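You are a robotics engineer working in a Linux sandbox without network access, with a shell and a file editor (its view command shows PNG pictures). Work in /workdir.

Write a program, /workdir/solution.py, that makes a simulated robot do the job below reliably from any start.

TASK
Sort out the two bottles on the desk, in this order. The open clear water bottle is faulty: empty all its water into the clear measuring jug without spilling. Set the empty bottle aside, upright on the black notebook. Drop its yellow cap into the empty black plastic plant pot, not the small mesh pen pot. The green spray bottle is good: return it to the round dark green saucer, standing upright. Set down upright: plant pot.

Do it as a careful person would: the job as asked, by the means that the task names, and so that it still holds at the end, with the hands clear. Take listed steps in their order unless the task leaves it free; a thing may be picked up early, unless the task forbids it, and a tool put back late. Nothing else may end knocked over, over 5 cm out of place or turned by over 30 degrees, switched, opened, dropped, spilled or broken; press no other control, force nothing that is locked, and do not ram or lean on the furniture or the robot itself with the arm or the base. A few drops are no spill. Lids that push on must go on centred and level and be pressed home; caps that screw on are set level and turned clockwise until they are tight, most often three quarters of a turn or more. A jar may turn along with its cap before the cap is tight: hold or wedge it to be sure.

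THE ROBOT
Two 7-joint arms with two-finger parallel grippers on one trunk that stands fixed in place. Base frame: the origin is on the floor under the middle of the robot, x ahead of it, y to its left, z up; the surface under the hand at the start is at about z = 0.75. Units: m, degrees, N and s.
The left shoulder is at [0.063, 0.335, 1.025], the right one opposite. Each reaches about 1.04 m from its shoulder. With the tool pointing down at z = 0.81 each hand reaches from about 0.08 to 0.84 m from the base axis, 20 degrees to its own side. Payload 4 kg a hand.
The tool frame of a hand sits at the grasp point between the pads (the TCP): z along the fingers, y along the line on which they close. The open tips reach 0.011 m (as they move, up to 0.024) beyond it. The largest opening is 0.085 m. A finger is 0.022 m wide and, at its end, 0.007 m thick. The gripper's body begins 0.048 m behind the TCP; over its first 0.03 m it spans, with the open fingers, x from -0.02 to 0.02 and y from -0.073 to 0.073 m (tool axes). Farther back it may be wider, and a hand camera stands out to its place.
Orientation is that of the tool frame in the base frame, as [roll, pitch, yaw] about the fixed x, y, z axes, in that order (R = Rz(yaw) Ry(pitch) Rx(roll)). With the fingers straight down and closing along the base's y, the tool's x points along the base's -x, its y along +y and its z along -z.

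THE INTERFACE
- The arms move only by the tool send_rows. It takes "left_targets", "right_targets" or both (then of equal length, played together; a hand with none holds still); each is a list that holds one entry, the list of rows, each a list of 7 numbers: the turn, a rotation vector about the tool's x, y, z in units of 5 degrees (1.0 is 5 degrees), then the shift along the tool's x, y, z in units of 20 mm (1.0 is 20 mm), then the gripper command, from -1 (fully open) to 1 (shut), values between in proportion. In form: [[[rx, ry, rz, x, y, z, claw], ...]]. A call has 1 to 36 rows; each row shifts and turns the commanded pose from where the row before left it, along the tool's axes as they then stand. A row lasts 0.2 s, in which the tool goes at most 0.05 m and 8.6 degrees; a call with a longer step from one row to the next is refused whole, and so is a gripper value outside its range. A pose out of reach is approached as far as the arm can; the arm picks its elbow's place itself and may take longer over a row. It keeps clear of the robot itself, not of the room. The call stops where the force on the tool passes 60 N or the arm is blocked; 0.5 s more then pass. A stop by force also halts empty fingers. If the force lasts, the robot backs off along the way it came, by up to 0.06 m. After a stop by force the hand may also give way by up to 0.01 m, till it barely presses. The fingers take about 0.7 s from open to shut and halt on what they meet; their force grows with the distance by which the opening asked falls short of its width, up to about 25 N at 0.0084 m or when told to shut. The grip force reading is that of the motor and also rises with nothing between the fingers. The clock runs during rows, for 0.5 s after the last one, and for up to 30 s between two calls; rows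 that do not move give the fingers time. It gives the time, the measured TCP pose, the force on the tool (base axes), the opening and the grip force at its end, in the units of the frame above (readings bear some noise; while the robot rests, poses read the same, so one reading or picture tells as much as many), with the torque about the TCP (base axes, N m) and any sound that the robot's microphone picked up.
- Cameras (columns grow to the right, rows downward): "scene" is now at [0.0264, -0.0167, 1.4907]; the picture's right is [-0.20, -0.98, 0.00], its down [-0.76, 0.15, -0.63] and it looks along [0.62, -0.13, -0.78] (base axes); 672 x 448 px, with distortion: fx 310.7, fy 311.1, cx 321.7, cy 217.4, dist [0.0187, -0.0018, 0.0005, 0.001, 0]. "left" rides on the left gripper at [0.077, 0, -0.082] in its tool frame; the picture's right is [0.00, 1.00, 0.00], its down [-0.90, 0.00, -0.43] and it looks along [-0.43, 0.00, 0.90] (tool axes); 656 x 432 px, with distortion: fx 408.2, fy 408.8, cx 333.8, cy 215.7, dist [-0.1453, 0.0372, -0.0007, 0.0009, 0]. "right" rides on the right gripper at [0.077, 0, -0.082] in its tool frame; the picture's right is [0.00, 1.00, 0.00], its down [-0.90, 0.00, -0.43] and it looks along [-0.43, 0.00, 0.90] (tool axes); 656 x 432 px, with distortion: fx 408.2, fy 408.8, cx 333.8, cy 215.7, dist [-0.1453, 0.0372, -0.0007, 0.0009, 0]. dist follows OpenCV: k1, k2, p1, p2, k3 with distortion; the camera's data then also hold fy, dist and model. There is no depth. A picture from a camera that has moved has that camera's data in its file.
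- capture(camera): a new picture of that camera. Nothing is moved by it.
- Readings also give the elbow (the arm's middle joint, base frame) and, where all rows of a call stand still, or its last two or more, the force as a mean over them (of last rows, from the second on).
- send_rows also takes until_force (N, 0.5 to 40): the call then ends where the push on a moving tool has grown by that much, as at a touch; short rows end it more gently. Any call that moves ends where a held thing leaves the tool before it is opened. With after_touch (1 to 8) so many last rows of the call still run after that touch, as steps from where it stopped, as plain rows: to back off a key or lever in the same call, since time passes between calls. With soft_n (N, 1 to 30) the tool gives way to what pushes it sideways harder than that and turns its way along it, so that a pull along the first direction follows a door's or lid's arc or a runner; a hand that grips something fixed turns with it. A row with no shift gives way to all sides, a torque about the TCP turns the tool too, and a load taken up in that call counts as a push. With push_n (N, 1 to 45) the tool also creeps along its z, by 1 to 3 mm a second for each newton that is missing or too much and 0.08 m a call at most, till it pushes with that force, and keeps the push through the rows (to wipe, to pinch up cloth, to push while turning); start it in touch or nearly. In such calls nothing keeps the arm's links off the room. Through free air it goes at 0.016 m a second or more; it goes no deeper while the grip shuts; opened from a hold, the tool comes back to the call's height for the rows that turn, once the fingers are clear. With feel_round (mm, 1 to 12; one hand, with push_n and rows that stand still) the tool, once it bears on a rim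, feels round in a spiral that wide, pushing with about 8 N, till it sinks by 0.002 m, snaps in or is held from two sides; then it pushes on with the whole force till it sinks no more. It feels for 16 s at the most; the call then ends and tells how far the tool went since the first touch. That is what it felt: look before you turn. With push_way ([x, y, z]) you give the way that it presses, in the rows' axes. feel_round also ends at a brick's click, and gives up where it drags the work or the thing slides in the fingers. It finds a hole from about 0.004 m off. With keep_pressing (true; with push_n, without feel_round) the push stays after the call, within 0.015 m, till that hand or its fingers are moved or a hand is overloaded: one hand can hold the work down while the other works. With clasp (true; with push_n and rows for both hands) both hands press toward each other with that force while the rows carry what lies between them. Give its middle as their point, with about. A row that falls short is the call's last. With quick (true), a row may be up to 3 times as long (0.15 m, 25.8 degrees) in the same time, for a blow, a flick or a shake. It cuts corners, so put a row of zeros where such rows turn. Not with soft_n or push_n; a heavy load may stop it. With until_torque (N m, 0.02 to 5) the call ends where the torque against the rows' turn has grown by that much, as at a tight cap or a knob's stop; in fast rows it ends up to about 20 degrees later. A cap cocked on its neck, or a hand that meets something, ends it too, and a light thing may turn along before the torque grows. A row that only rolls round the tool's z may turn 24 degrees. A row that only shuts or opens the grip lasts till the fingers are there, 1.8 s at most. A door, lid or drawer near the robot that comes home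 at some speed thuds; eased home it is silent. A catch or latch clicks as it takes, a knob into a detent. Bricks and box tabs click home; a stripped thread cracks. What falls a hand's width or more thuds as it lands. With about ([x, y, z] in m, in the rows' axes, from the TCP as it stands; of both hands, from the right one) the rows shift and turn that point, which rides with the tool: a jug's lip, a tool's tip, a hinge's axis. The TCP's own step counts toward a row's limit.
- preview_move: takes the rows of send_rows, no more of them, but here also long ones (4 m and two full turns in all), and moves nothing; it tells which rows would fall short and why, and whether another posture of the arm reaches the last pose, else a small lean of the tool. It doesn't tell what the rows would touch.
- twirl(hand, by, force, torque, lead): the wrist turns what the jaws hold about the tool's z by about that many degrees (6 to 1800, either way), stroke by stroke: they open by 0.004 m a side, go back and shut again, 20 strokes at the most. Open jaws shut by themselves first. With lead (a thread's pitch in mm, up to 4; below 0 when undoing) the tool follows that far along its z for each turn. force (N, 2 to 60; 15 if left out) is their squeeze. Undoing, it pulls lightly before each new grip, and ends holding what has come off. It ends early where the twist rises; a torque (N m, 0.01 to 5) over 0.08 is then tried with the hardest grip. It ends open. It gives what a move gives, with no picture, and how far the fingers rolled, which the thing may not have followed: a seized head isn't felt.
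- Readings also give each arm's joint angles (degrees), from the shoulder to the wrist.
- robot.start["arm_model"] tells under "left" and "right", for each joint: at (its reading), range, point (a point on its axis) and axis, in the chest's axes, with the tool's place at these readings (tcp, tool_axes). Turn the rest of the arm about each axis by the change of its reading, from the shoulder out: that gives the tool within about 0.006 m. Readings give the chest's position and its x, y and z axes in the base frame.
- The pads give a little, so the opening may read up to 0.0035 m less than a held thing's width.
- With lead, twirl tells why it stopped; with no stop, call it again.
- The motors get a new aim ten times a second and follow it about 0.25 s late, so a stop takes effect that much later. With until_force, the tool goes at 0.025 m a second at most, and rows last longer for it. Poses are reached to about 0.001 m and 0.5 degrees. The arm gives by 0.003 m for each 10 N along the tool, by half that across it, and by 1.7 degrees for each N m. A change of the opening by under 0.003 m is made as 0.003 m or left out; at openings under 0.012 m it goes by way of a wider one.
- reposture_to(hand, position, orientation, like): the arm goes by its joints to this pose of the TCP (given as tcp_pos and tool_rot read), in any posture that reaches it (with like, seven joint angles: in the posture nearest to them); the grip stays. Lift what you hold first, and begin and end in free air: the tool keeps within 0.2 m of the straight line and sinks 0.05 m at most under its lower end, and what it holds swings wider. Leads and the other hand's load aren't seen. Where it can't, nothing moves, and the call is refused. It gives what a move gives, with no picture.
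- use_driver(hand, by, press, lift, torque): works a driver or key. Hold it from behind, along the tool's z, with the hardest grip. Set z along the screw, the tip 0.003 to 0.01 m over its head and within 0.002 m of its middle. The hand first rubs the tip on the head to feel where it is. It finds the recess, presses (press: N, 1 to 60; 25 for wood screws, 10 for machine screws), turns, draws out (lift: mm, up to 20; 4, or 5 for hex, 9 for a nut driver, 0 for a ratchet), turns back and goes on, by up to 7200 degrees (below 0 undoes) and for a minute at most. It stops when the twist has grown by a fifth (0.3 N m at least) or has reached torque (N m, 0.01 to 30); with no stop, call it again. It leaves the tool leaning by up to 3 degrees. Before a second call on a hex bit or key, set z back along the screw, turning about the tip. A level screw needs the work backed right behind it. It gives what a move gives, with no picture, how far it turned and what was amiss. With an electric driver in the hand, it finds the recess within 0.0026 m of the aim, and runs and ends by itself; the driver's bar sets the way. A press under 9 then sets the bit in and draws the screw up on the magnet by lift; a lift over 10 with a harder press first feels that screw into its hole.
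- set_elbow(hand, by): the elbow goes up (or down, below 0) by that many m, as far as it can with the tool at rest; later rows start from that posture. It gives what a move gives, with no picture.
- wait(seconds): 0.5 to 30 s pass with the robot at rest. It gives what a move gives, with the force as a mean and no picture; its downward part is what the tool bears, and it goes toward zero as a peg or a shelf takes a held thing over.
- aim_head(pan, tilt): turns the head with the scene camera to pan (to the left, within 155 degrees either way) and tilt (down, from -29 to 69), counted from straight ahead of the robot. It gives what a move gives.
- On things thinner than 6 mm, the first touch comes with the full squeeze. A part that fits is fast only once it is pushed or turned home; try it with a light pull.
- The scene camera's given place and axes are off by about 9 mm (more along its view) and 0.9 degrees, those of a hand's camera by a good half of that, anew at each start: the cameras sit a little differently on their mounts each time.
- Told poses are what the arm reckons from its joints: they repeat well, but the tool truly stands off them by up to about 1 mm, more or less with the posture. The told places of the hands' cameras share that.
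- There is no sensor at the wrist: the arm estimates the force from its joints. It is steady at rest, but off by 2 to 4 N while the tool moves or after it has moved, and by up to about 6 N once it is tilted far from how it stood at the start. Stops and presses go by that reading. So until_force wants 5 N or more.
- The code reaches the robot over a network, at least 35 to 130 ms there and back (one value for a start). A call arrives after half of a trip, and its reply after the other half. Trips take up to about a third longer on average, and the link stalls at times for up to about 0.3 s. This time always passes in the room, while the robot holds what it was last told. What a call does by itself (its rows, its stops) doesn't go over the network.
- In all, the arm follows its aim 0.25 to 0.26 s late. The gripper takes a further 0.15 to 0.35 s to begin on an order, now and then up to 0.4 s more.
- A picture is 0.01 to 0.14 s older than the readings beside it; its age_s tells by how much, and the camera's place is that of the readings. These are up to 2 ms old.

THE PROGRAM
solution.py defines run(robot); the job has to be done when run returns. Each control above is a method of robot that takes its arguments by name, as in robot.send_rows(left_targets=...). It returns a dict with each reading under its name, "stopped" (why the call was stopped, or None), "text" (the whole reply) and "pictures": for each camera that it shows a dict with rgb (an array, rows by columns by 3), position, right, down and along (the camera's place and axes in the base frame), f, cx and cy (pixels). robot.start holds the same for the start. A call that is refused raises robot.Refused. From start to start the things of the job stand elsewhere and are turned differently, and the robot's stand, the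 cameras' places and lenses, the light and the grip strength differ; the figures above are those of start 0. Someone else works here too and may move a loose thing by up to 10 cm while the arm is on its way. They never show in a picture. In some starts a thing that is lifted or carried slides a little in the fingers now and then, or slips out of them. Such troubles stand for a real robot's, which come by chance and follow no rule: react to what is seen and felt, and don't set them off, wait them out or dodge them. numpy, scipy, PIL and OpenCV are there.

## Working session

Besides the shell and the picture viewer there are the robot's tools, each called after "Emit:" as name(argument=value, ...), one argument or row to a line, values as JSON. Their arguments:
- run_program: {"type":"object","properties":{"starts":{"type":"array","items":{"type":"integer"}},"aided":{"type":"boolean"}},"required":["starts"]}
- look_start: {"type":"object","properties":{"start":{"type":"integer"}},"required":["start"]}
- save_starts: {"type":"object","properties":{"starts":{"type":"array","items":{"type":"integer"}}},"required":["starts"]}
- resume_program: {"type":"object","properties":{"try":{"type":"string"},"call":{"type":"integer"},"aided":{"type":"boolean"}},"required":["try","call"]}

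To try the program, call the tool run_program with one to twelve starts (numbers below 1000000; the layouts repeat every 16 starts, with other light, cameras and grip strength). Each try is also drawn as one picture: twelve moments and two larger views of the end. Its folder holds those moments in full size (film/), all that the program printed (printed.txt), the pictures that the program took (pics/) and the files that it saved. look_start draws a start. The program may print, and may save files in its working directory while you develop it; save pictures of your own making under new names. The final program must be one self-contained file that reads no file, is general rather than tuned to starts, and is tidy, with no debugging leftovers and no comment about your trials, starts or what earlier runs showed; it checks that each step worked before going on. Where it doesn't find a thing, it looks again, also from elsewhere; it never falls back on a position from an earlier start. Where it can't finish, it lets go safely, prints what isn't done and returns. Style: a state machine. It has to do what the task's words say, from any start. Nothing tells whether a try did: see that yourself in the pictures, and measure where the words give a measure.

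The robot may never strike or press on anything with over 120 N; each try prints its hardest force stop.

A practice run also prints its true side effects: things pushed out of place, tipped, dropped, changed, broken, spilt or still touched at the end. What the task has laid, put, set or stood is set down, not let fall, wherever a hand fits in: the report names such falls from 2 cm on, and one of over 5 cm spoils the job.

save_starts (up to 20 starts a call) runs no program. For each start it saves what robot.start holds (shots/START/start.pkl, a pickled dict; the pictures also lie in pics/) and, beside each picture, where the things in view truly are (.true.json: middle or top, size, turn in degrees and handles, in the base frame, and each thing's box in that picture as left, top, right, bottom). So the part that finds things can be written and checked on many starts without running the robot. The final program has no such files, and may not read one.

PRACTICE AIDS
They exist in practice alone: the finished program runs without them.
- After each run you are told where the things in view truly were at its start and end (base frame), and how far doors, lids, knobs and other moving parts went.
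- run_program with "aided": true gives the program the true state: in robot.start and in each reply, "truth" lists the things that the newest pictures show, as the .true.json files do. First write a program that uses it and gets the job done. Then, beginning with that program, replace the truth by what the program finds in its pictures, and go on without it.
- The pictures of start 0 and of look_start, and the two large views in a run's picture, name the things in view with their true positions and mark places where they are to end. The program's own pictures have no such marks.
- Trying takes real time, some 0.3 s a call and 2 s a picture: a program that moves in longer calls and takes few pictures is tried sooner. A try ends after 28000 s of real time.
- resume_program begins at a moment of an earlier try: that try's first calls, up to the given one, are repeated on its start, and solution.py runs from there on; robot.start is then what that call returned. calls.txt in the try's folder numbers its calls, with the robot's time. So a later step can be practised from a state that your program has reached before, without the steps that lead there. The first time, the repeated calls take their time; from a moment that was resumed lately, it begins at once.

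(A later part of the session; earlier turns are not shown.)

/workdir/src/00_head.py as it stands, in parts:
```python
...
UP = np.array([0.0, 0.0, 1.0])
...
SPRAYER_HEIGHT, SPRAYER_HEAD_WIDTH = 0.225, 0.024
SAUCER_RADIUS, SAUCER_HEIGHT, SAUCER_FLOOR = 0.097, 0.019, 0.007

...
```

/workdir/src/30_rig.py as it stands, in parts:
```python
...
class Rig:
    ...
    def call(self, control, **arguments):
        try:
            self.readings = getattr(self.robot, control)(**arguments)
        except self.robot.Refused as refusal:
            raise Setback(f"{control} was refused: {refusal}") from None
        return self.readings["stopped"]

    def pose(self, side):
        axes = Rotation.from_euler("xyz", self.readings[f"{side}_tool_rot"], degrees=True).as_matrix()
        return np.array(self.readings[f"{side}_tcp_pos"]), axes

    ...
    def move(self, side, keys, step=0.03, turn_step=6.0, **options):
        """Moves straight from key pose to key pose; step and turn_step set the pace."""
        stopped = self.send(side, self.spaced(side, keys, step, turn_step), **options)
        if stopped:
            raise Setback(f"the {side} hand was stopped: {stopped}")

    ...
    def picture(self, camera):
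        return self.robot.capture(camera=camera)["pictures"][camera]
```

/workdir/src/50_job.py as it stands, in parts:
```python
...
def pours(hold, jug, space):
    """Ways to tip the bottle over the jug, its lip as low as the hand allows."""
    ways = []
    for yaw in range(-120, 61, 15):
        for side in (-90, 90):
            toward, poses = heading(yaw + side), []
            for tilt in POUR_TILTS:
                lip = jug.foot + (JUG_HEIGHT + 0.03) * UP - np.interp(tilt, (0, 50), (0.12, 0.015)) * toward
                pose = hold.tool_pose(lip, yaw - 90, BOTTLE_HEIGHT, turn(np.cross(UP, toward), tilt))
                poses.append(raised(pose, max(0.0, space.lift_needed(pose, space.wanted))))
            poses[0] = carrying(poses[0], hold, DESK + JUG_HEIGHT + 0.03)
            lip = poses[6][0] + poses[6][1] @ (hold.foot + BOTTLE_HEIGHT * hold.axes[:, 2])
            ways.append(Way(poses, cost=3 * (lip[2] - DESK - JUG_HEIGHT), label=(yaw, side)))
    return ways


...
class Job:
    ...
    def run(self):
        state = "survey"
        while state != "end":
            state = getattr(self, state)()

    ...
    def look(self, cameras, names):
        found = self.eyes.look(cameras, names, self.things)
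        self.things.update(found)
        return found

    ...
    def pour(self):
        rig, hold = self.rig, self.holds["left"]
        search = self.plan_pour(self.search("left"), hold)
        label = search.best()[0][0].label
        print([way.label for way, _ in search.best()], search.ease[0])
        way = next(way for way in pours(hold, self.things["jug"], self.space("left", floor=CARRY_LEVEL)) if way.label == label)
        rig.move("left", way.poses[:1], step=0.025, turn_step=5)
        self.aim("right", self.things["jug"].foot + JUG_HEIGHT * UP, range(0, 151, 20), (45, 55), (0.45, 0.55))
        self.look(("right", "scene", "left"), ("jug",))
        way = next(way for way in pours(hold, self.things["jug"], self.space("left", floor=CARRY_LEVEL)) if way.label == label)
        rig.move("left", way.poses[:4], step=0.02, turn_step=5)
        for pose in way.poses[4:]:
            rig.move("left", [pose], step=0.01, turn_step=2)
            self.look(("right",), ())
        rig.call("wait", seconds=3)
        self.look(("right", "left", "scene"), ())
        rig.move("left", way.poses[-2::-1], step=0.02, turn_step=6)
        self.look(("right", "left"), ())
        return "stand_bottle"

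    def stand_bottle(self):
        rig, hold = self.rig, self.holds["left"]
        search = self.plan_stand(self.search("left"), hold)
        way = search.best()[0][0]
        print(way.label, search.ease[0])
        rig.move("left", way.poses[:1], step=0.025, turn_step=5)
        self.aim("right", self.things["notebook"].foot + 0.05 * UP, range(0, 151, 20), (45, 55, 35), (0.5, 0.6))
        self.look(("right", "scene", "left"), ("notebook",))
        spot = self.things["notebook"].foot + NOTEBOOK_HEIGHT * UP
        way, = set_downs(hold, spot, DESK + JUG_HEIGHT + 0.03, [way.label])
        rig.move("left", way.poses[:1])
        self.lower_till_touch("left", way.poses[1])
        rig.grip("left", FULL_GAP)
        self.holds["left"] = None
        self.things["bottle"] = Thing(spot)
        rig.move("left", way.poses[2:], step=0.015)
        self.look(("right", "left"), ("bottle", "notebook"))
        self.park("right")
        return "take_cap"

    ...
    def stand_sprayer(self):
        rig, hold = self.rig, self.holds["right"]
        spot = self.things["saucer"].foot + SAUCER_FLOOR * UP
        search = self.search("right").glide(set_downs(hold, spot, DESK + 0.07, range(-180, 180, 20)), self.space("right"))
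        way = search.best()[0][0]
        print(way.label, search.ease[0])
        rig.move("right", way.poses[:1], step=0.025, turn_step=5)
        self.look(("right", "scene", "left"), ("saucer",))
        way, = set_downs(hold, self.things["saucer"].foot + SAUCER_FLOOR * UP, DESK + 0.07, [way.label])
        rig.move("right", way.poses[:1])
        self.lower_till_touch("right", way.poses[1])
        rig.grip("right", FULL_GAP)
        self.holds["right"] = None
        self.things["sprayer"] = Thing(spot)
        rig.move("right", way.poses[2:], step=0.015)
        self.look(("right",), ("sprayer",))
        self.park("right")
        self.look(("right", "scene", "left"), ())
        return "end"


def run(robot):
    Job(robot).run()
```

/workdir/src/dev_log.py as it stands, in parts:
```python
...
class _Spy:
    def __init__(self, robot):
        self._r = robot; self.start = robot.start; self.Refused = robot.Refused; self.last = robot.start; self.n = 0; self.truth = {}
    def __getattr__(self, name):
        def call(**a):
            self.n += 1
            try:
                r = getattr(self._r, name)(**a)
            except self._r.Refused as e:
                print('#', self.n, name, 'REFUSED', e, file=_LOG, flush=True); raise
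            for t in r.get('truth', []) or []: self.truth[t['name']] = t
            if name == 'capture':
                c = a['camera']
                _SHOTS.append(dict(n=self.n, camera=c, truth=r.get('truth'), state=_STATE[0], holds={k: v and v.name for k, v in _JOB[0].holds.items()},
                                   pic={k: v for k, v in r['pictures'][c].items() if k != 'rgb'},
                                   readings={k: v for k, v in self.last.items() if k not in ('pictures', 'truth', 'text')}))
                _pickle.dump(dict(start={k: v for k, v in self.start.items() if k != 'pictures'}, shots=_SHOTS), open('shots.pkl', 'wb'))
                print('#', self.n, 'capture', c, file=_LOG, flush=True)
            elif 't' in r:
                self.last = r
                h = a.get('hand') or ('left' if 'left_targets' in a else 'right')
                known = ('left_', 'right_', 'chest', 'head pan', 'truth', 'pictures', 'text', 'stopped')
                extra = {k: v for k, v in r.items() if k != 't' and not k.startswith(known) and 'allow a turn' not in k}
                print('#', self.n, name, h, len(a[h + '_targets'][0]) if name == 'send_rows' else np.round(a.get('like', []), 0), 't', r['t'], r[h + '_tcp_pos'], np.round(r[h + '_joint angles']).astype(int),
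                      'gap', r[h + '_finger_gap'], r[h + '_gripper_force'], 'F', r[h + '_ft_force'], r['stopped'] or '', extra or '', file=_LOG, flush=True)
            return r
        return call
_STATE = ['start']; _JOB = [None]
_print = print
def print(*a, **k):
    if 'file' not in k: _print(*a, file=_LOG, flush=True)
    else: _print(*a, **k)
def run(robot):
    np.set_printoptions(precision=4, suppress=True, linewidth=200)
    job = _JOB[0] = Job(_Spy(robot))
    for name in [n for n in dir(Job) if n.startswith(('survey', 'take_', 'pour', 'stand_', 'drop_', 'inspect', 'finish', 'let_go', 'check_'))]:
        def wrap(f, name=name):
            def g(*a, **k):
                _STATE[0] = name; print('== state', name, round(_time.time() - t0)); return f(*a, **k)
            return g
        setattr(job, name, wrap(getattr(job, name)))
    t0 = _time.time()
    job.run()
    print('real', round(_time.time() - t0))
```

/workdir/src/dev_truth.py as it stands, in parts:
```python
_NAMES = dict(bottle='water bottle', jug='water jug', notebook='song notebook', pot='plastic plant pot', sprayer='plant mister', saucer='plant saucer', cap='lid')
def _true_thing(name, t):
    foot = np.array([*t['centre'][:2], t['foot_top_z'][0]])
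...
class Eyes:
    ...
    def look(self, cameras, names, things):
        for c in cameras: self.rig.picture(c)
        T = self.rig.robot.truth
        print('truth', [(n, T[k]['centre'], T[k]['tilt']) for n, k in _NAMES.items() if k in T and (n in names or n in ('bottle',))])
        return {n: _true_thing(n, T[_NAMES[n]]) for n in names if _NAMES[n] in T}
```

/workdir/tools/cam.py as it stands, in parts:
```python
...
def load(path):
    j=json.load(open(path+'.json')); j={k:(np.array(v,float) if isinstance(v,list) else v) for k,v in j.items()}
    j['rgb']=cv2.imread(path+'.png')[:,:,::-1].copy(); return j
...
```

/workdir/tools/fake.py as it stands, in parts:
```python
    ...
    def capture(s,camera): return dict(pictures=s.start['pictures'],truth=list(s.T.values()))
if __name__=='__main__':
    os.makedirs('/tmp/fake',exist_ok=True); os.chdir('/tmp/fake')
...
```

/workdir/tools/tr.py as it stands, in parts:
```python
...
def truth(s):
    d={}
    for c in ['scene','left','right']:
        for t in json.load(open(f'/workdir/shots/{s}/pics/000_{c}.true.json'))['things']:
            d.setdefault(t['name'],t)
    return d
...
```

```bash
cd /workdir; ls runs/005*; cut -c1-230 runs/005*/log.txt | grep -v capture
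```

```text
calls.txt
film
film.png
log.txt
pics
printed.txt
shots.pkl
solution.py
== state survey 0
# 1 reposture_to right [ -6.  15.   8.  91. -29.  97. 139.] t 2.5 [0.3941, -0.2576, 1.0916] [ -7  15   8  91 -29  96 139] gap 0.0853 0.0 F [1.8, 0.7, -1.0]  
# 2 reposture_to right [-46.  22.  20. 102. -58. 100. 134.] t 5.1 [0.428, -0.4658, 1.1079] [-46  22  19 102 -58 100 134] gap 0.0853 0.0 F [-1.2, 2.0, 0.0]  
# 3 reposture_to left [ -5.  12.  13.  88. -29. 103. 142.] t 7.5 [0.3809, 0.2716, 1.1281] [ -6  12  12  88 -29 103 142] gap 0.0853 0.1 F [-0.6, -0.3, -1.9]  
# 4 reposture_to left [-43.  22.  24. 102. -58. 102. 135.] t 9.9 [0.4282, 0.4658, 1.1078] [-42  22  24 102 -58 102 135] gap 0.0853 0.1 F [-3.1, -0.4, -2.2]  
# 5 aim_head right [] t 11.1 [0.428, -0.4657, 1.108] [-46  22  19 102 -58 100 134] gap 0.0853 0.0 F [-0.6, 1.7, 0.1]  
truth [('bottle', [0.576, -0.103, 0.856], 0), ('jug', [0.526, 0.12, 0.822], 0), ('notebook', [0.76, 0.28, 0.756], 0), ('pot', [0.554, 0.331, 0.81], 0), ('sprayer', [0.643, -0.216, 0.862], 0), ('saucer', [0.48, -0.55, 0.76], 0), ('
== state take_bottle 25
[-30, -30, (-60, -90), -135, -135] 0.7917542391677209
# 9 reposture_to left [-27.  26.  -6. 101. -73.  52. 125.] t 16.9 [0.6513, 0.3126, 1.0567] [-26  26  -5 101 -73  52 126] gap 0.0853 0.0 F [-3.0, -0.9, -1.6]  
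# 10 reposture_to left [-11.  29. -36. 100. -87.   3. 116.] t 20.1 [0.6975, 0.0797, 1.0627] [-12  30 -36 100 -86   3 115] gap 0.0853 0.0 F [-3.2, 0.5, -1.5]  
# 11 reposture_to left [   4.   33.  -66.   98. -101.  -46.  106.] t 23.3 [0.5313, -0.0781, 1.0555] [   5   32  -64   98 -103  -46  107] gap 0.0853 0.1 F [-2.3, 0.1, -2.2]  
truth [('bottle', [0.576, -0.103, 0.856], 0)]
# 13 send_rows left 8 t 25.6 [0.5197, -0.0706, 0.9136] [ 16  53 -50 126 -33 -71  42] gap 0.0853 0.1 F [-1.9, -0.3, -2.0]  
truth [('bottle', [0.576, -0.103, 0.856], 0)]
# 15 send_rows left 9 t 28.0 [0.5713, -0.0984, 0.8337] [ 17  66 -44 115 -24 -70  44] gap 0.0853 0.1 F [-3.7, 0.2, -1.7]  
# 16 send_rows left 1 t 29.9 [0.5709, -0.0984, 0.8341] [ 17  66 -44 115 -24 -70  44] gap 0.0609 23.8 F [-4.1, 0.0, -2.0]  
truth [('bottle', [0.577, -0.102, 0.857], 0)]
# 18 send_rows left 9 t 32.3 [0.5707, -0.0995, 1.0104] [ 12  41 -53 113 -47 -51  56] gap 0.0609 24.3 F [-2.8, -0.6, -2.8]  
== state pour 70
[(-60, -90), -135, -135] 0.8101548618164264
# 19 send_rows left 13 t 35.7 [0.6389, 0.1968, 1.0088] [-54  64 -78 101   7  20  66] gap 0.0609 24.2 F [-3.3, 0.2, -3.1]  
# 20 reposture_to right [-13.  21.   1. 109. -73.  80. 129.] t 38.3 [0.4909, -0.1299, 1.1131] [-14  21  -2 109 -72  79 128] gap 0.0853 0.1 F [0.9, -0.5, -1.0]  
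truth [('bottle', [0.642, 0.191, 1.03], 0), ('jug', [0.526, 0.12, 0.822], 0)]
# 24 send_rows left 15 t 42.1 [0.6435, 0.1996, 0.9534] [-47  64 -58 124  32 -37 100] gap 0.0609 24.8 F [-2.8, 0.2, -3.3]  
# 25 send_rows left 6 t 43.9 [0.6516, 0.2049, 0.9418] [-46  67 -54 124  37 -45 108] gap 0.0609 24.5 F [-3.6, 0.0, -3.3]  
truth [('bottle', [0.637, 0.188, 0.95], 69)]
# 27 send_rows left 6 t 45.7 [0.657, 0.207, 0.9506] [-44  68 -52 124  40 -51 116] gap 0.0609 24.7 F [-3.2, 0.9, -3.6]  
truth [('bottle', [0.642, 0.19, 0.955], 80)]
# 29 send_rows left 5 t 47.4 [0.6584, 0.2094, 0.9572] [-44  70 -49 123  46 -56 122] gap 0.0609 24.6 F [-3.5, -0.6, -3.7]  
truth [('bottle', [0.643, 0.192, 0.957], 90)]
# 31 send_rows left 5 t 49.0 [0.6566, 0.2075, 0.961] [-42  72 -46 122  50 -62 129] gap 0.0609 24.3 F [-4.1, 0.0, -3.5]  
truth [('bottle', [0.641, 0.19, 0.958], 99)]
# 33 send_rows left 6 t 50.8 [0.6516, 0.2044, 0.9803] [-41  71 -45 122  54 -66 137] gap 0.0609 23.9 F [-5.9, 1.0, -2.8]  
truth [('bottle', [0.637, 0.188, 0.973], 110)]
# 35 send_rows left 5 t 52.5 [0.6433, 0.2002, 0.9982] [-41  72 -44 122  56 -70 145] gap 0.0609 23.4 F [-4.2, -0.5, -3.3]  
truth [('bottle', [0.63, 0.184, 0.987], 119)]
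# 37 send_rows left 6 t 54.3 [0.6323, 0.1936, 1.0133] [-40  71 -43 122  61 -73 152] gap 0.0609 23.8 F [-3.8, 0.3, -3.3]  
truth [('bottle', [0.621, 0.179, 0.999], 130)]
# 39 wait right [] t 58.0 [0.4912, -0.1302, 1.1129] [-14  21  -2 109 -72  79 129] gap 0.0853 0.1 F [0.6, -0.2, -1.2]  
truth [('bottle', [0.621, 0.179, 0.999], 130)]
# 43 send_rows left 26 t 64.0 [0.6381, 0.1969, 1.0108] [-54  64 -79 101   9  21  63] gap 0.0609 23.0 F [-2.6, 0.5, -3.2]  
truth [('bottle', [0.642, 0.191, 1.032], 0)]
== state stand_bottle 279
-150 1.0
# 46 send_rows left 6 t 65.9 [0.7572, 0.2842, 1.0087] [-48  72 -77  69   9  44  71] gap 0.0609 22.8 F [-2.2, -0.5, -1.6]  
# 47 reposture_to right [  0.  18.  -6. 112. -96.  49. 126.] t 68.5 [0.5736, -0.0424, 1.125] [  0  18  -7 112 -95  48 125] gap 0.0853 0.1 F [-0.8, 1.4, -1.3]  
truth [('bottle', [0.761, 0.278, 1.031], 0), ('notebook', [0.76, 0.28, 0.756], 0)]
# 51 send_rows left 1 t 69.5 [0.757, 0.2855, 1.0101] [-48  72 -77  69   9  44  71] gap 0.0609 23.8 F [-2.3, -1.7, -1.6]  
# 52 send_rows left 10 t 72.1 [0.7569, 0.2853, 0.8681] [-48  85 -73  72  12  37  80] gap 0.0609 23.4 F [-3.8, 0.3, -2.8]  
# 53 send_rows left 19 t 76.2 [0.7565, 0.2847, 0.8479] [-48  86 -73  72  13  36  81] gap 0.0609 23.4 F [-3.4, 1.0, -1.3] stopped in row 18 (left hand): the force on the tool changed by as much as was asked; the commanded pose now 
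touch stopped in row 18 (left hand): the force on the tool changed by as much as was asked; the commanded pose now lies on the row's line, as far along as the tool got [-0.0005 -0.0005 -0.0001] -2.8 -1.3
# 54 send_rows left 1 t 77.5 [0.7565, 0.2847, 0.8478] [-48  86 -73  72  13  36  81] gap 0.0848 0.0 F [-3.5, 1.0, -1.9]  
# 55 send_rows left 15 t 81.1 [0.7246, 0.3396, 1.028] [-55  70 -78  71   7  49  73] gap 0.0848 0.1 F [-2.3, -1.2, -1.7]  
truth [('bottle', [0.759, 0.278, 0.869], 0), ('notebook', [0.76, 0.28, 0.756], 0)]
# 58 reposture_to right [-26.  20.   2. 107. -76.  73. 129.] t 83.4 [0.5713, -0.2755, 1.1214] [-26  20   3 106 -76  74 129] gap 0.0853 0.1 F [-1.8, 1.1, -1.4]  
# 59 reposture_to right [-52.  21.  11. 102. -56.  98. 133.] t 85.4 [0.4277, -0.4661, 1.1077] [-51  22  12 102 -57  98 133] gap 0.0853 0.0 F [-0.7, 0.6, -0.9]  
== state take_cap 342
[(-40, 78), (-40, 78), -80] 1.0
# 60 reposture_to left [-51.  36. -53.  77.  20.  71.  41.] t 89.1 [0.566, 0.4729, 1.017] [-51  36 -52  77  19  71  42] gap 0.0848 0.1 F [-1.1, -0.4, -2.2]  
# 61 send_rows left 1 t 90.5 [0.5661, 0.4728, 1.017] [-51  36 -52  77  19  71  42] gap 0.0601 0.0 F [-1.2, -0.3, -2.2]  
truth [('bottle', [0.759, 0.278, 0.869], 0), ('cap', [0.57, 0.47, 0.756], 0)]
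# 63 send_rows left 7 t 92.5 [0.5549, 0.4824, 0.8445] [-50  46 -44  94  28  46  38] gap 0.0601 0.1 F [-0.4, 1.1, -0.3]  
truth [('bottle', [0.759, 0.278, 0.869], 0), ('cap', [0.57, 0.47, 0.756], 0)]
# 65 send_rows left 7 t 94.6 [0.5663, 0.4726, 0.7764] [-45  52 -39  95  34  38  34] gap 0.0601 0.0 F [-1.0, 0.3, -1.1]  
# 66 send_rows left 1 t 96.4 [0.5664, 0.4727, 0.7768] [-45  52 -39  95  34  38  34] gap 0.0313 25.2 F [-1.0, 0.4, -1.3]  
# 67 send_rows left 10 t 99.1 [0.5652, 0.4739, 1.017] [-51  36 -52  77  20  71  42] gap 0.0313 25.3 F [-1.8, 0.6, -3.2]  
== state drop_cap 375
# 68 send_rows left 7 t 101.1 [0.5543, 0.3315, 0.9742] [-30  39 -55  81  32  76  54] gap 0.0313 25.4 F [-0.3, -0.1, -1.6]  
truth [('bottle', [0.759, 0.278, 0.869], 0), ('pot', [0.554, 0.331, 0.81], 0)]
# 70 send_rows left 8 t 103.4 [0.5541, 0.3302, 0.8756] [-29  46 -51  90  38  63  48] gap 0.0313 24.6 F [-0.5, -0.1, -1.6]  
# 71 send_rows left 1 t 104.5 [0.5542, 0.3303, 0.8756] [-29  46 -51  90  38  63  48] gap 0.0451 0.0 F [-0.6, 0.0, -1.5]  {'heard': 'thud'}
# 72 send_rows left 6 t 106.5 [0.5537, 0.3315, 1.0553] [-30  36 -57  70  29  88  57] gap 0.0451 0.1 F [0.4, 0.2, -1.3]  
# 73 send_rows left 1 t 108.0 [0.5538, 0.3315, 1.0548] [-30  36 -57  71  29  88  57] gap 0.0853 0.2 F [0.6, 1.0, -0.4]  
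truth [('bottle', [0.759, 0.278, 0.869], 0), ('pot', [0.554, 0.331, 0.81], 0)]
# 75 reposture_to left [  4.   2. -12.  81.  22.  80.  61.] t 110.9 [0.4878, 0.32, 1.2041] [  1   2 -16  81  22  80  60] gap 0.0853 0.0 F [-1.7, 0.1, -2.4]  
# 76 reposture_to left [ 38. -31.  33.  92.  14.  71.  64.] t 113.6 [0.3909, 0.4224, 1.2891] [ 38 -31  32  92  14  71  64] gap 0.0853 0.1 F [-2.2, 1.1, -2.5]  
# 77 reposture_to left [ 73. -65.  78. 103.   6.  62.  68.] t 116.3 [0.4284, 0.4655, 1.1075] [ 73 -65  78 103   6  62  68] gap 0.0853 0.0 F [-3.0, 0.6, -1.5]  
== state take_sprayer 415
[(0, 0, 70, True), (0, 0, 70, True)] 1.0
# 78 reposture_to right [-17.  28.  38.  93. -56.  94. 103.] t 119.1 [0.5022, -0.4335, 1.0481] [-18  27  35  93 -55  93 102] gap 0.0853 0.0 F [-1.1, 0.1, -1.0]  
# 79 reposture_to right [ 18.  34.  63.  84. -55.  89.  72.] t 121.5 [0.5737, -0.361, 1.0337] [ 19  35  65  84 -57  91  73] gap 0.0853 0.0 F [-0.9, 1.1, 0.6]  
# 80 reposture_to right [ 52.  41.  88.  76. -55.  85.  42.] t 123.9 [0.6216, -0.2222, 1.0979] [ 52  38  83  75 -51  82  40] gap 0.0853 0.1 F [-0.1, 0.6, -0.3]  
truth [('bottle', [0.759, 0.278, 0.869], 0), ('sprayer', [0.643, -0.216, 0.862], 0)]
# 82 send_rows right 4 t 125.5 [0.6335, -0.2186, 1.0193] [ 52  43  80  84 -56  73  46] gap 0.0853 0.2 F [-1.1, 1.3, -0.1]  
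truth [('bottle', [0.759, 0.278, 0.869], 0), ('sprayer', [0.643, -0.216, 0.862], 0)]
# 84 send_rows right 5 t 127.1 [0.6543, -0.213, 0.964] [ 49  48  76  86 -62  69  48] gap 0.0853 0.1 F [-0.6, 0.7, 0.2]  
# 85 send_rows right 1 t 128.9 [0.6541, -0.2127, 0.9642] [ 49  48  76  86 -62  68  48] gap 0.0239 25.0 F [-0.9, 1.1, 0.3]  
# 86 send_rows right 5 t 130.4 [0.6535, -0.2142, 1.0335] [ 49  44  79  78 -57  76  43] gap 0.0239 24.3 F [-1.0, 0.6, -6.7]  
== state stand_sprayer 446
-140 1.0
# 87 send_rows right 16 t 134.2 [0.4829, -0.5514, 1.034] [ 35  42 101 101 -49  71  22] gap 0.0239 24.9 F [-1.8, 1.4, -5.4]  
truth [('bottle', [0.759, 0.278, 0.869], 0), ('saucer', [0.48, -0.55, 0.76], 0)]
# 91 send_rows right 1 t 135.2 [0.4811, -0.5514, 1.0334] [ 35  42 101 101 -49  71  22] gap 0.0239 24.8 F [-1.5, 0.3, -4.7]  
# 92 send_rows right 3 t 136.4 [0.4811, -0.5513, 0.9902] [ 34  45  98 106 -53  66  25] gap 0.0239 24.3 F [-1.8, 0.9, -5.9]  
# 93 send_rows right 19 t 140.6 [0.4814, -0.5518, 0.9688] [ 33  46  96 108 -56  63  28] gap 0.0239 25.2 F [-2.6, 0.9, -3.2] stopped in row 18 (right hand): the force on the tool changed by as much as was asked; the commanded pose 
touch stopped in row 18 (right hand): the force on the tool changed by as much as was asked; the commanded pose now lies on the row's line, as far along as the tool got [ 0.0001 -0.0003 -0.0018] -5.9 -3.2
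# 94 send_rows right 1 t 142.1 [0.481, -0.5513, 0.9691] [ 33  46  96 108 -56  63  28] gap 0.0853 0.1 F [-2.1, -0.2, -0.7]  
# 95 send_rows right 15 t 145.7 [0.4659, -0.5337, 1.186] [ 38  34 111  79 -39  91  12] gap 0.0853 0.0 F [-2.0, 0.6, -1.2]  
truth [('bottle', [0.759, 0.278, 0.869], 0), ('sprayer', [0.475, -0.542, 0.867], 0)]
# 97 reposture_to right [ 10.  29.  64.  63. -39. 107. -68.] t 150.7 [0.5162, -0.4504, 1.1496] [  9  29  62  62 -38 106 -69] gap 0.0853 0.0 F [-0.2, 0.1, -1.1]  
truth [('bottle', [0.759, 0.278, 0.869], 0)]
real 500
```

View /workdir/runs/005_start0/film.png

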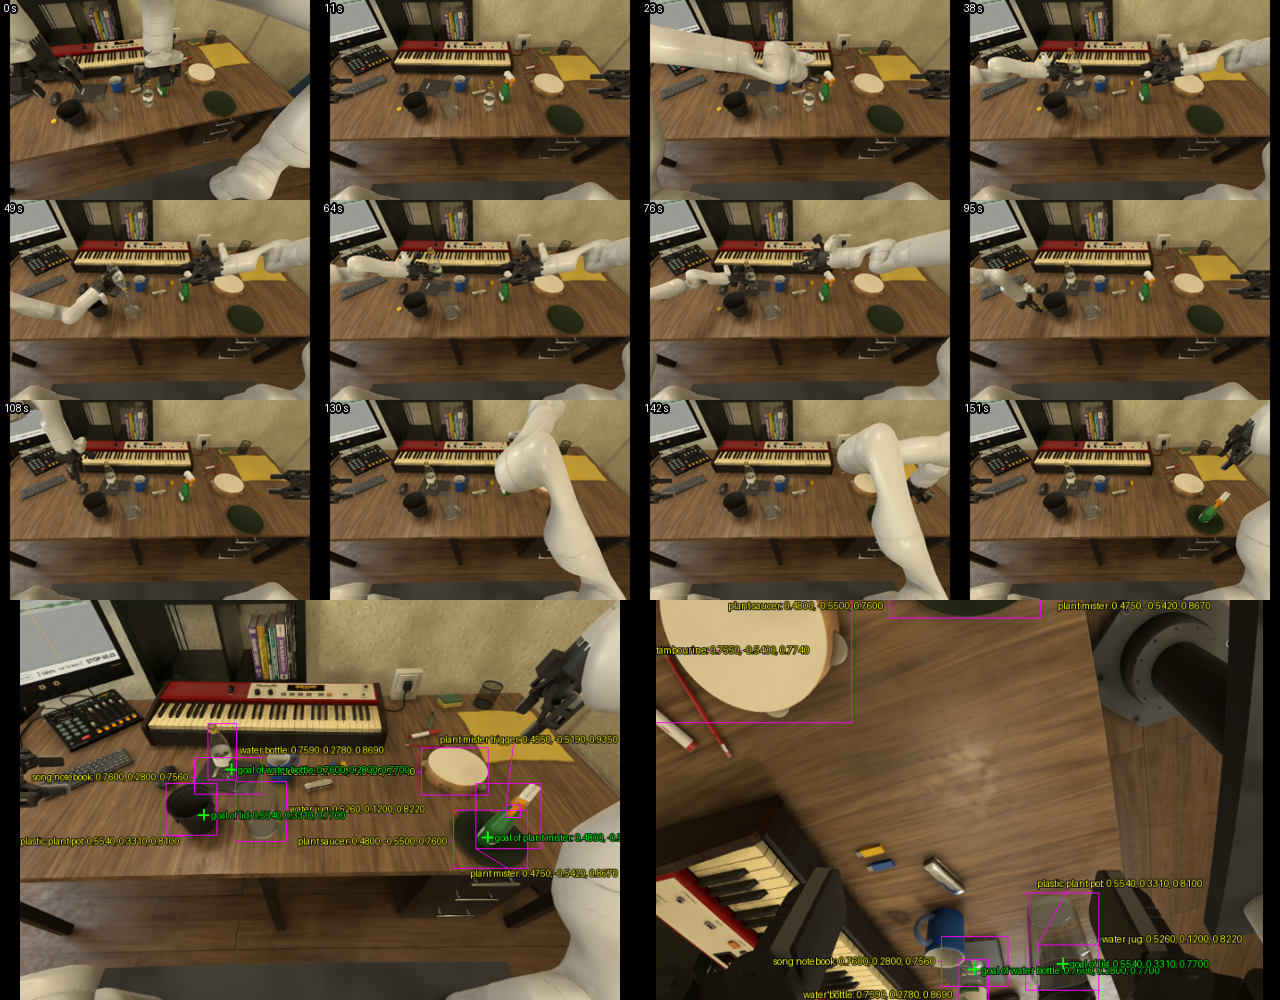

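```bash
cd /workdir; cat > tools/data.py <<'E'
import pickle,glob,cv2,numpy as np,os
def shots(run):
    d=glob.glob(f'/workdir/runs/{int(run):03d}_*')[0]
    D=pickle.load(open(d+'/shots.pkl','rb'))
    fs=sorted(f for f in glob.glob(d+'/pics/*.png') if not os.path.basename(f).startswith('000'))
    assert len(fs)>=len(D['shots']),(len(fs),len(D['shots']))
    for s,f in zip(D['shots'],fs):
        assert s['camera'] in f,(s['camera'],f)
        s['file']=f
    D['dir']=d
    return D
def sheet(ims,out,cols=3,w=520):
    ims=[cv2.resize(i,(w,int(w*0.66)),interpolation=cv2.INTER_AREA if i.shape[1]>w else cv2.INTER_CUBIC) for i in ims]
    while len(ims)%cols: ims.append(ims[0]*0)
    cv2.imwrite(out,np.vstack([np.hstack(ims[i:i+cols]) for i in range(0,len(ims),cols)]),[1,90])
if __name__=='__main__':
    import sys
    D=shots(sys.argv[1]); ns=list(map(int,sys.argv[2].split(',')))
    ims=[]
    for s in D['shots']:
        if s['n'] in ns:
            i=cv2.imread(s['file']); cv2.putText(i,f"{s['n']} {s['camera']} {s['state']}",(5,20),0,0.6,(0,255,255),2); ims.append(i)
    sheet(ims,'/workdir/view/b.jpg',int(sys.argv[3]) if len(sys.argv)>3 else 3,int(sys.argv[4]) if len(sys.argv)>4 else 520)
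E
python3 tools/data.py 5 12,14,17,21,26,28,30,32,36,40,41,44
```

```text
(no output)
```

View /workdir/view/b.jpg

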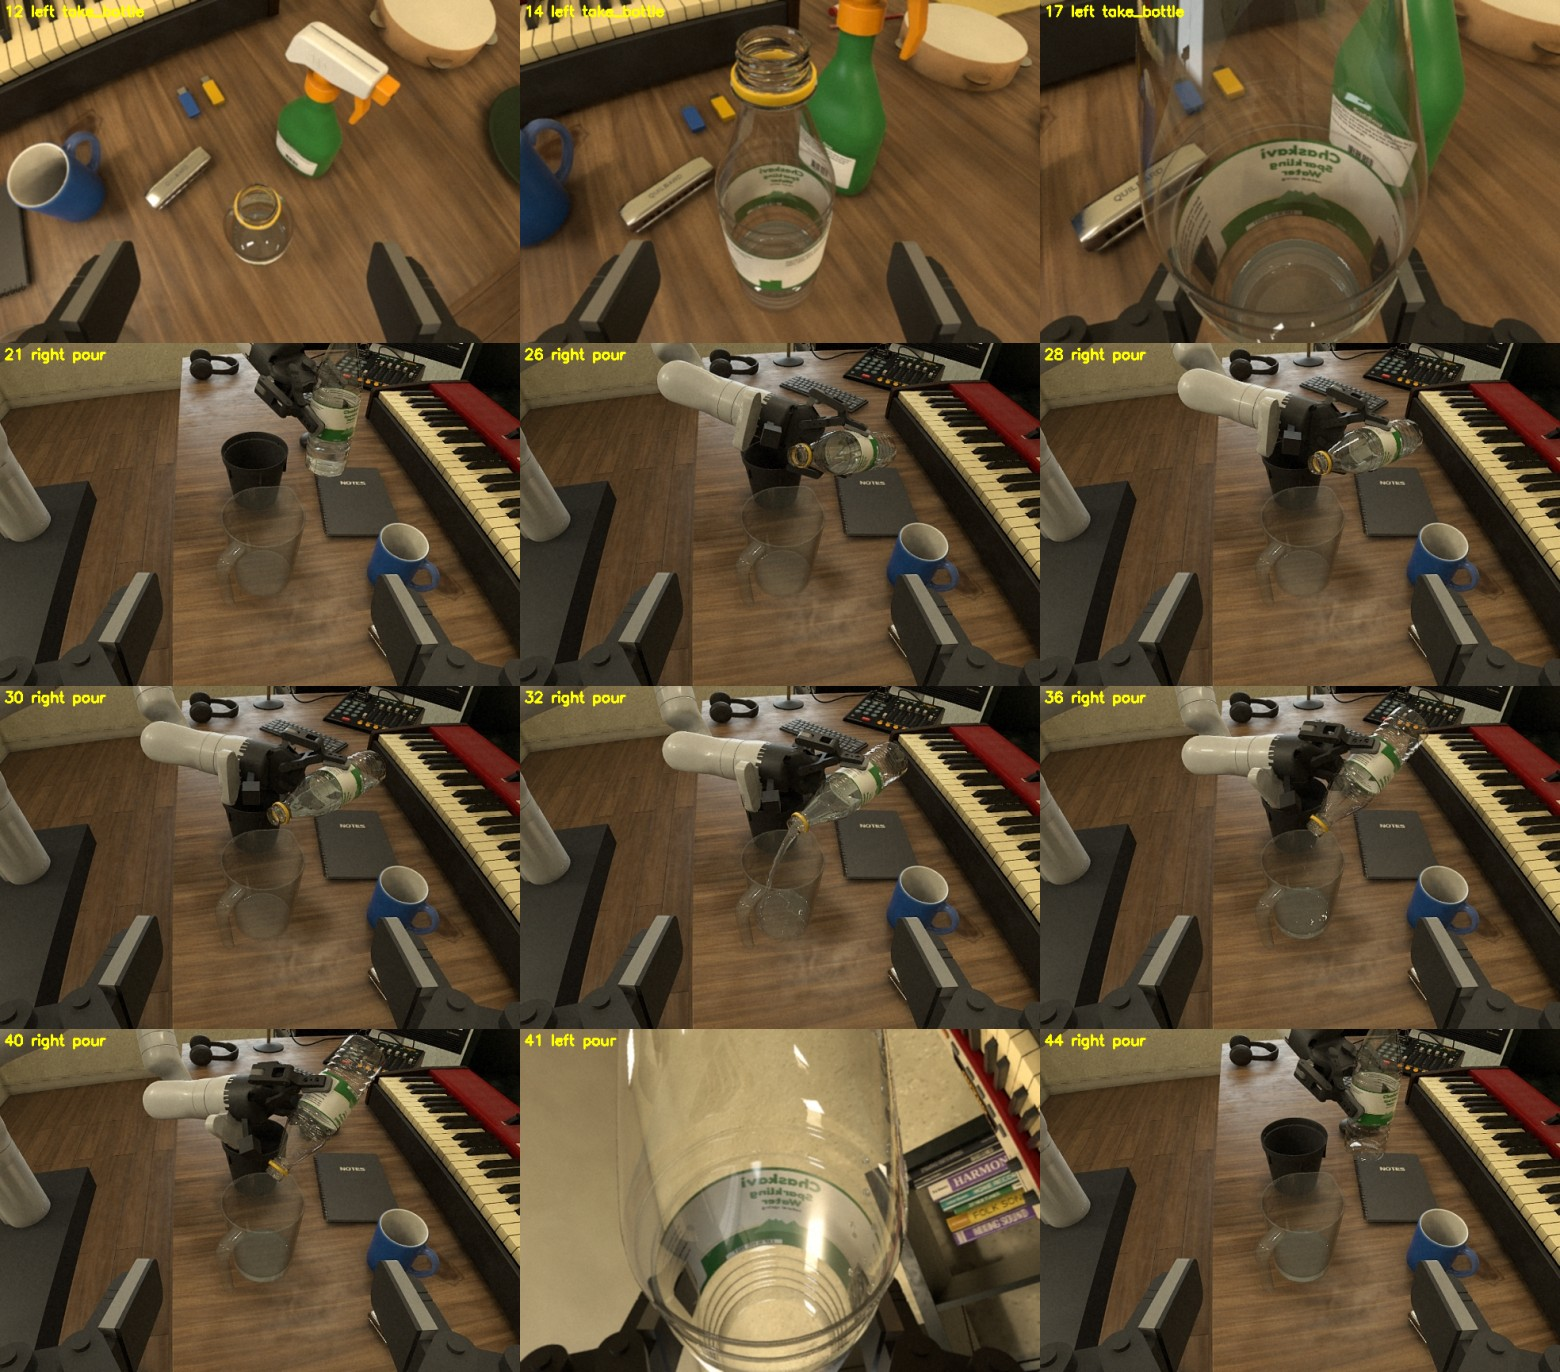

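```bash
cd /workdir; python3 - <<'E'
s=open('src/50_job.py').read()
s=s.replace("""        for pose in way.poses[4:]:
            rig.move("left", [pose], step=0.01, turn_step=2)
            self.look(("right",), ())
        rig.call("wait", seconds=3)
        self.look(("right", "left", "scene"), ())
""","""        rig.move("left", way.poses[4:8], step=0.01, turn_step=1.2)
        self.look(("right",), ())
        rig.move("left", way.poses[8:], step=0.01, turn_step=2)
        rig.call("wait", seconds=2)
""")
s=s.replace("""        rig.move("left", way.poses[-2::-1], step=0.02, turn_step=6)
        self.look(("right", "left"), ())""","""        rig.move("left", way.poses[-2::-1], step=0.02, turn_step=6)""")
s=s.replace("(0.12, 0.015)","(0.12, 0.02)")
s=s.replace("""        self.look(("right", "scene", "left"), ("jug",))""","""        self.look(("right", "left"), ("jug",))""")
s=s.replace("""        self.look(("right", "scene", "left"), ("notebook",))""","""        self.look(("right", "left"), ("notebook",))""")
s=s.replace("""        self.look(("right", "scene", "left"), ("saucer",))""","""        self.look(("right", "left"), ("saucer",))""")
s=s.replace("""        self.look(("right", "scene", "left"), ())
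        return "end\"""","""        self.look(("scene",), ())
        return "end\"""")
s=s.replace("""        self.look(("right", "left"), ("bottle", "notebook"))""","""        self.look(("right",), ("bottle", "notebook"))""")
s=s.replace("SAUCER_FLOOR * UP","SAUCER_FLOOR * UP")
open('src/50_job.py','w').write(s)
s=open('src/00_head.py').read()
s=s.replace("0.097, 0.019, 0.007","0.097, 0.019, 0.005")
open('src/00_head.py','w').write(s)
s=open('src/dev_log.py').read()
s=s.replace("""            for t in r.get('truth', []) or []: self.truth[t['name']] = t
""","""            for t in (r.get('truth', []) or []) if name == 'capture' else []:
                o = self.truth.get(t['name'])
                if o and 'key' not in t['name'] and 'trigger' not in t['name'] and (np.abs(np.subtract(o['centre'], t['centre'])).max() > 0.0025 or o.get('tilt') != t.get('tilt')):
                    rel = ''
                    for h, hold in _JOB[0].holds.items():
                        if hold and _NAMES[hold.name] == t['name']:
                            p, R = _JOB[0].rig.pose(h); rel = 'inhand %s' % (1000 * (R.T @ (t['centre'] - p) - hold.foot - t['size'][2] / 2 * hold.axes[:, 2])).round(0)
                    print('  CHANGE', t['name'], o['centre'], '->', t['centre'], 'tilt', t.get('tilt'), 'yaw', t.get('yaw'), rel)
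                self.truth[t['name']] = t
""")
s=s.replace("self.n = 0; self.truth = {}","self.n = 0; self.truth = {t['name']: t for t in robot.start.get('truth', [])}")
s=s.replace("r['stopped'] or ''","(r['stopped'] or '')[:150]")
s=s.replace("_STATE = ['start']","_NAMES = dict(bottle='water bottle', jug='water jug', notebook='song notebook', pot='plastic plant pot', sprayer='plant mister', saucer='plant saucer', cap='lid')\n_STATE = ['start']")
s=s.replace("""    job.run()
""","""    try:
        job.run()
    except Setback as e:
        print('SETBACK', e)
        for c in ('scene', 'left', 'right'): job.rig.picture(c)
""")
open('src/dev_log.py','w').write(s)
s=open('src/dev_truth.py').read()
s=s.replace("""        print('truth', [(n, T[k]['centre'], T[k]['tilt']) for n, k in _NAMES.items() if k in T and (n in names or n in ('bottle',))])\n""","")
open('src/dev_truth.py','w').write(s)
E
cat src/00_head.py src/10_geom.py src/20_plan.py src/30_rig.py src/dev_truth.py src/50_job.py src/dev_log.py > solution.py; python3 tools/fake.py 2 | cut -c1-200
```

```text
2 == state survey 0 | == state take_bottle 0 | [-50, -50, (30, 90), -105, -105] 0.8626231919033631 | == state pour 4 | [(30, 90), -105, -105] 0.8627575831497506 | == state stand_bottle 4 | -105 0.8981
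```

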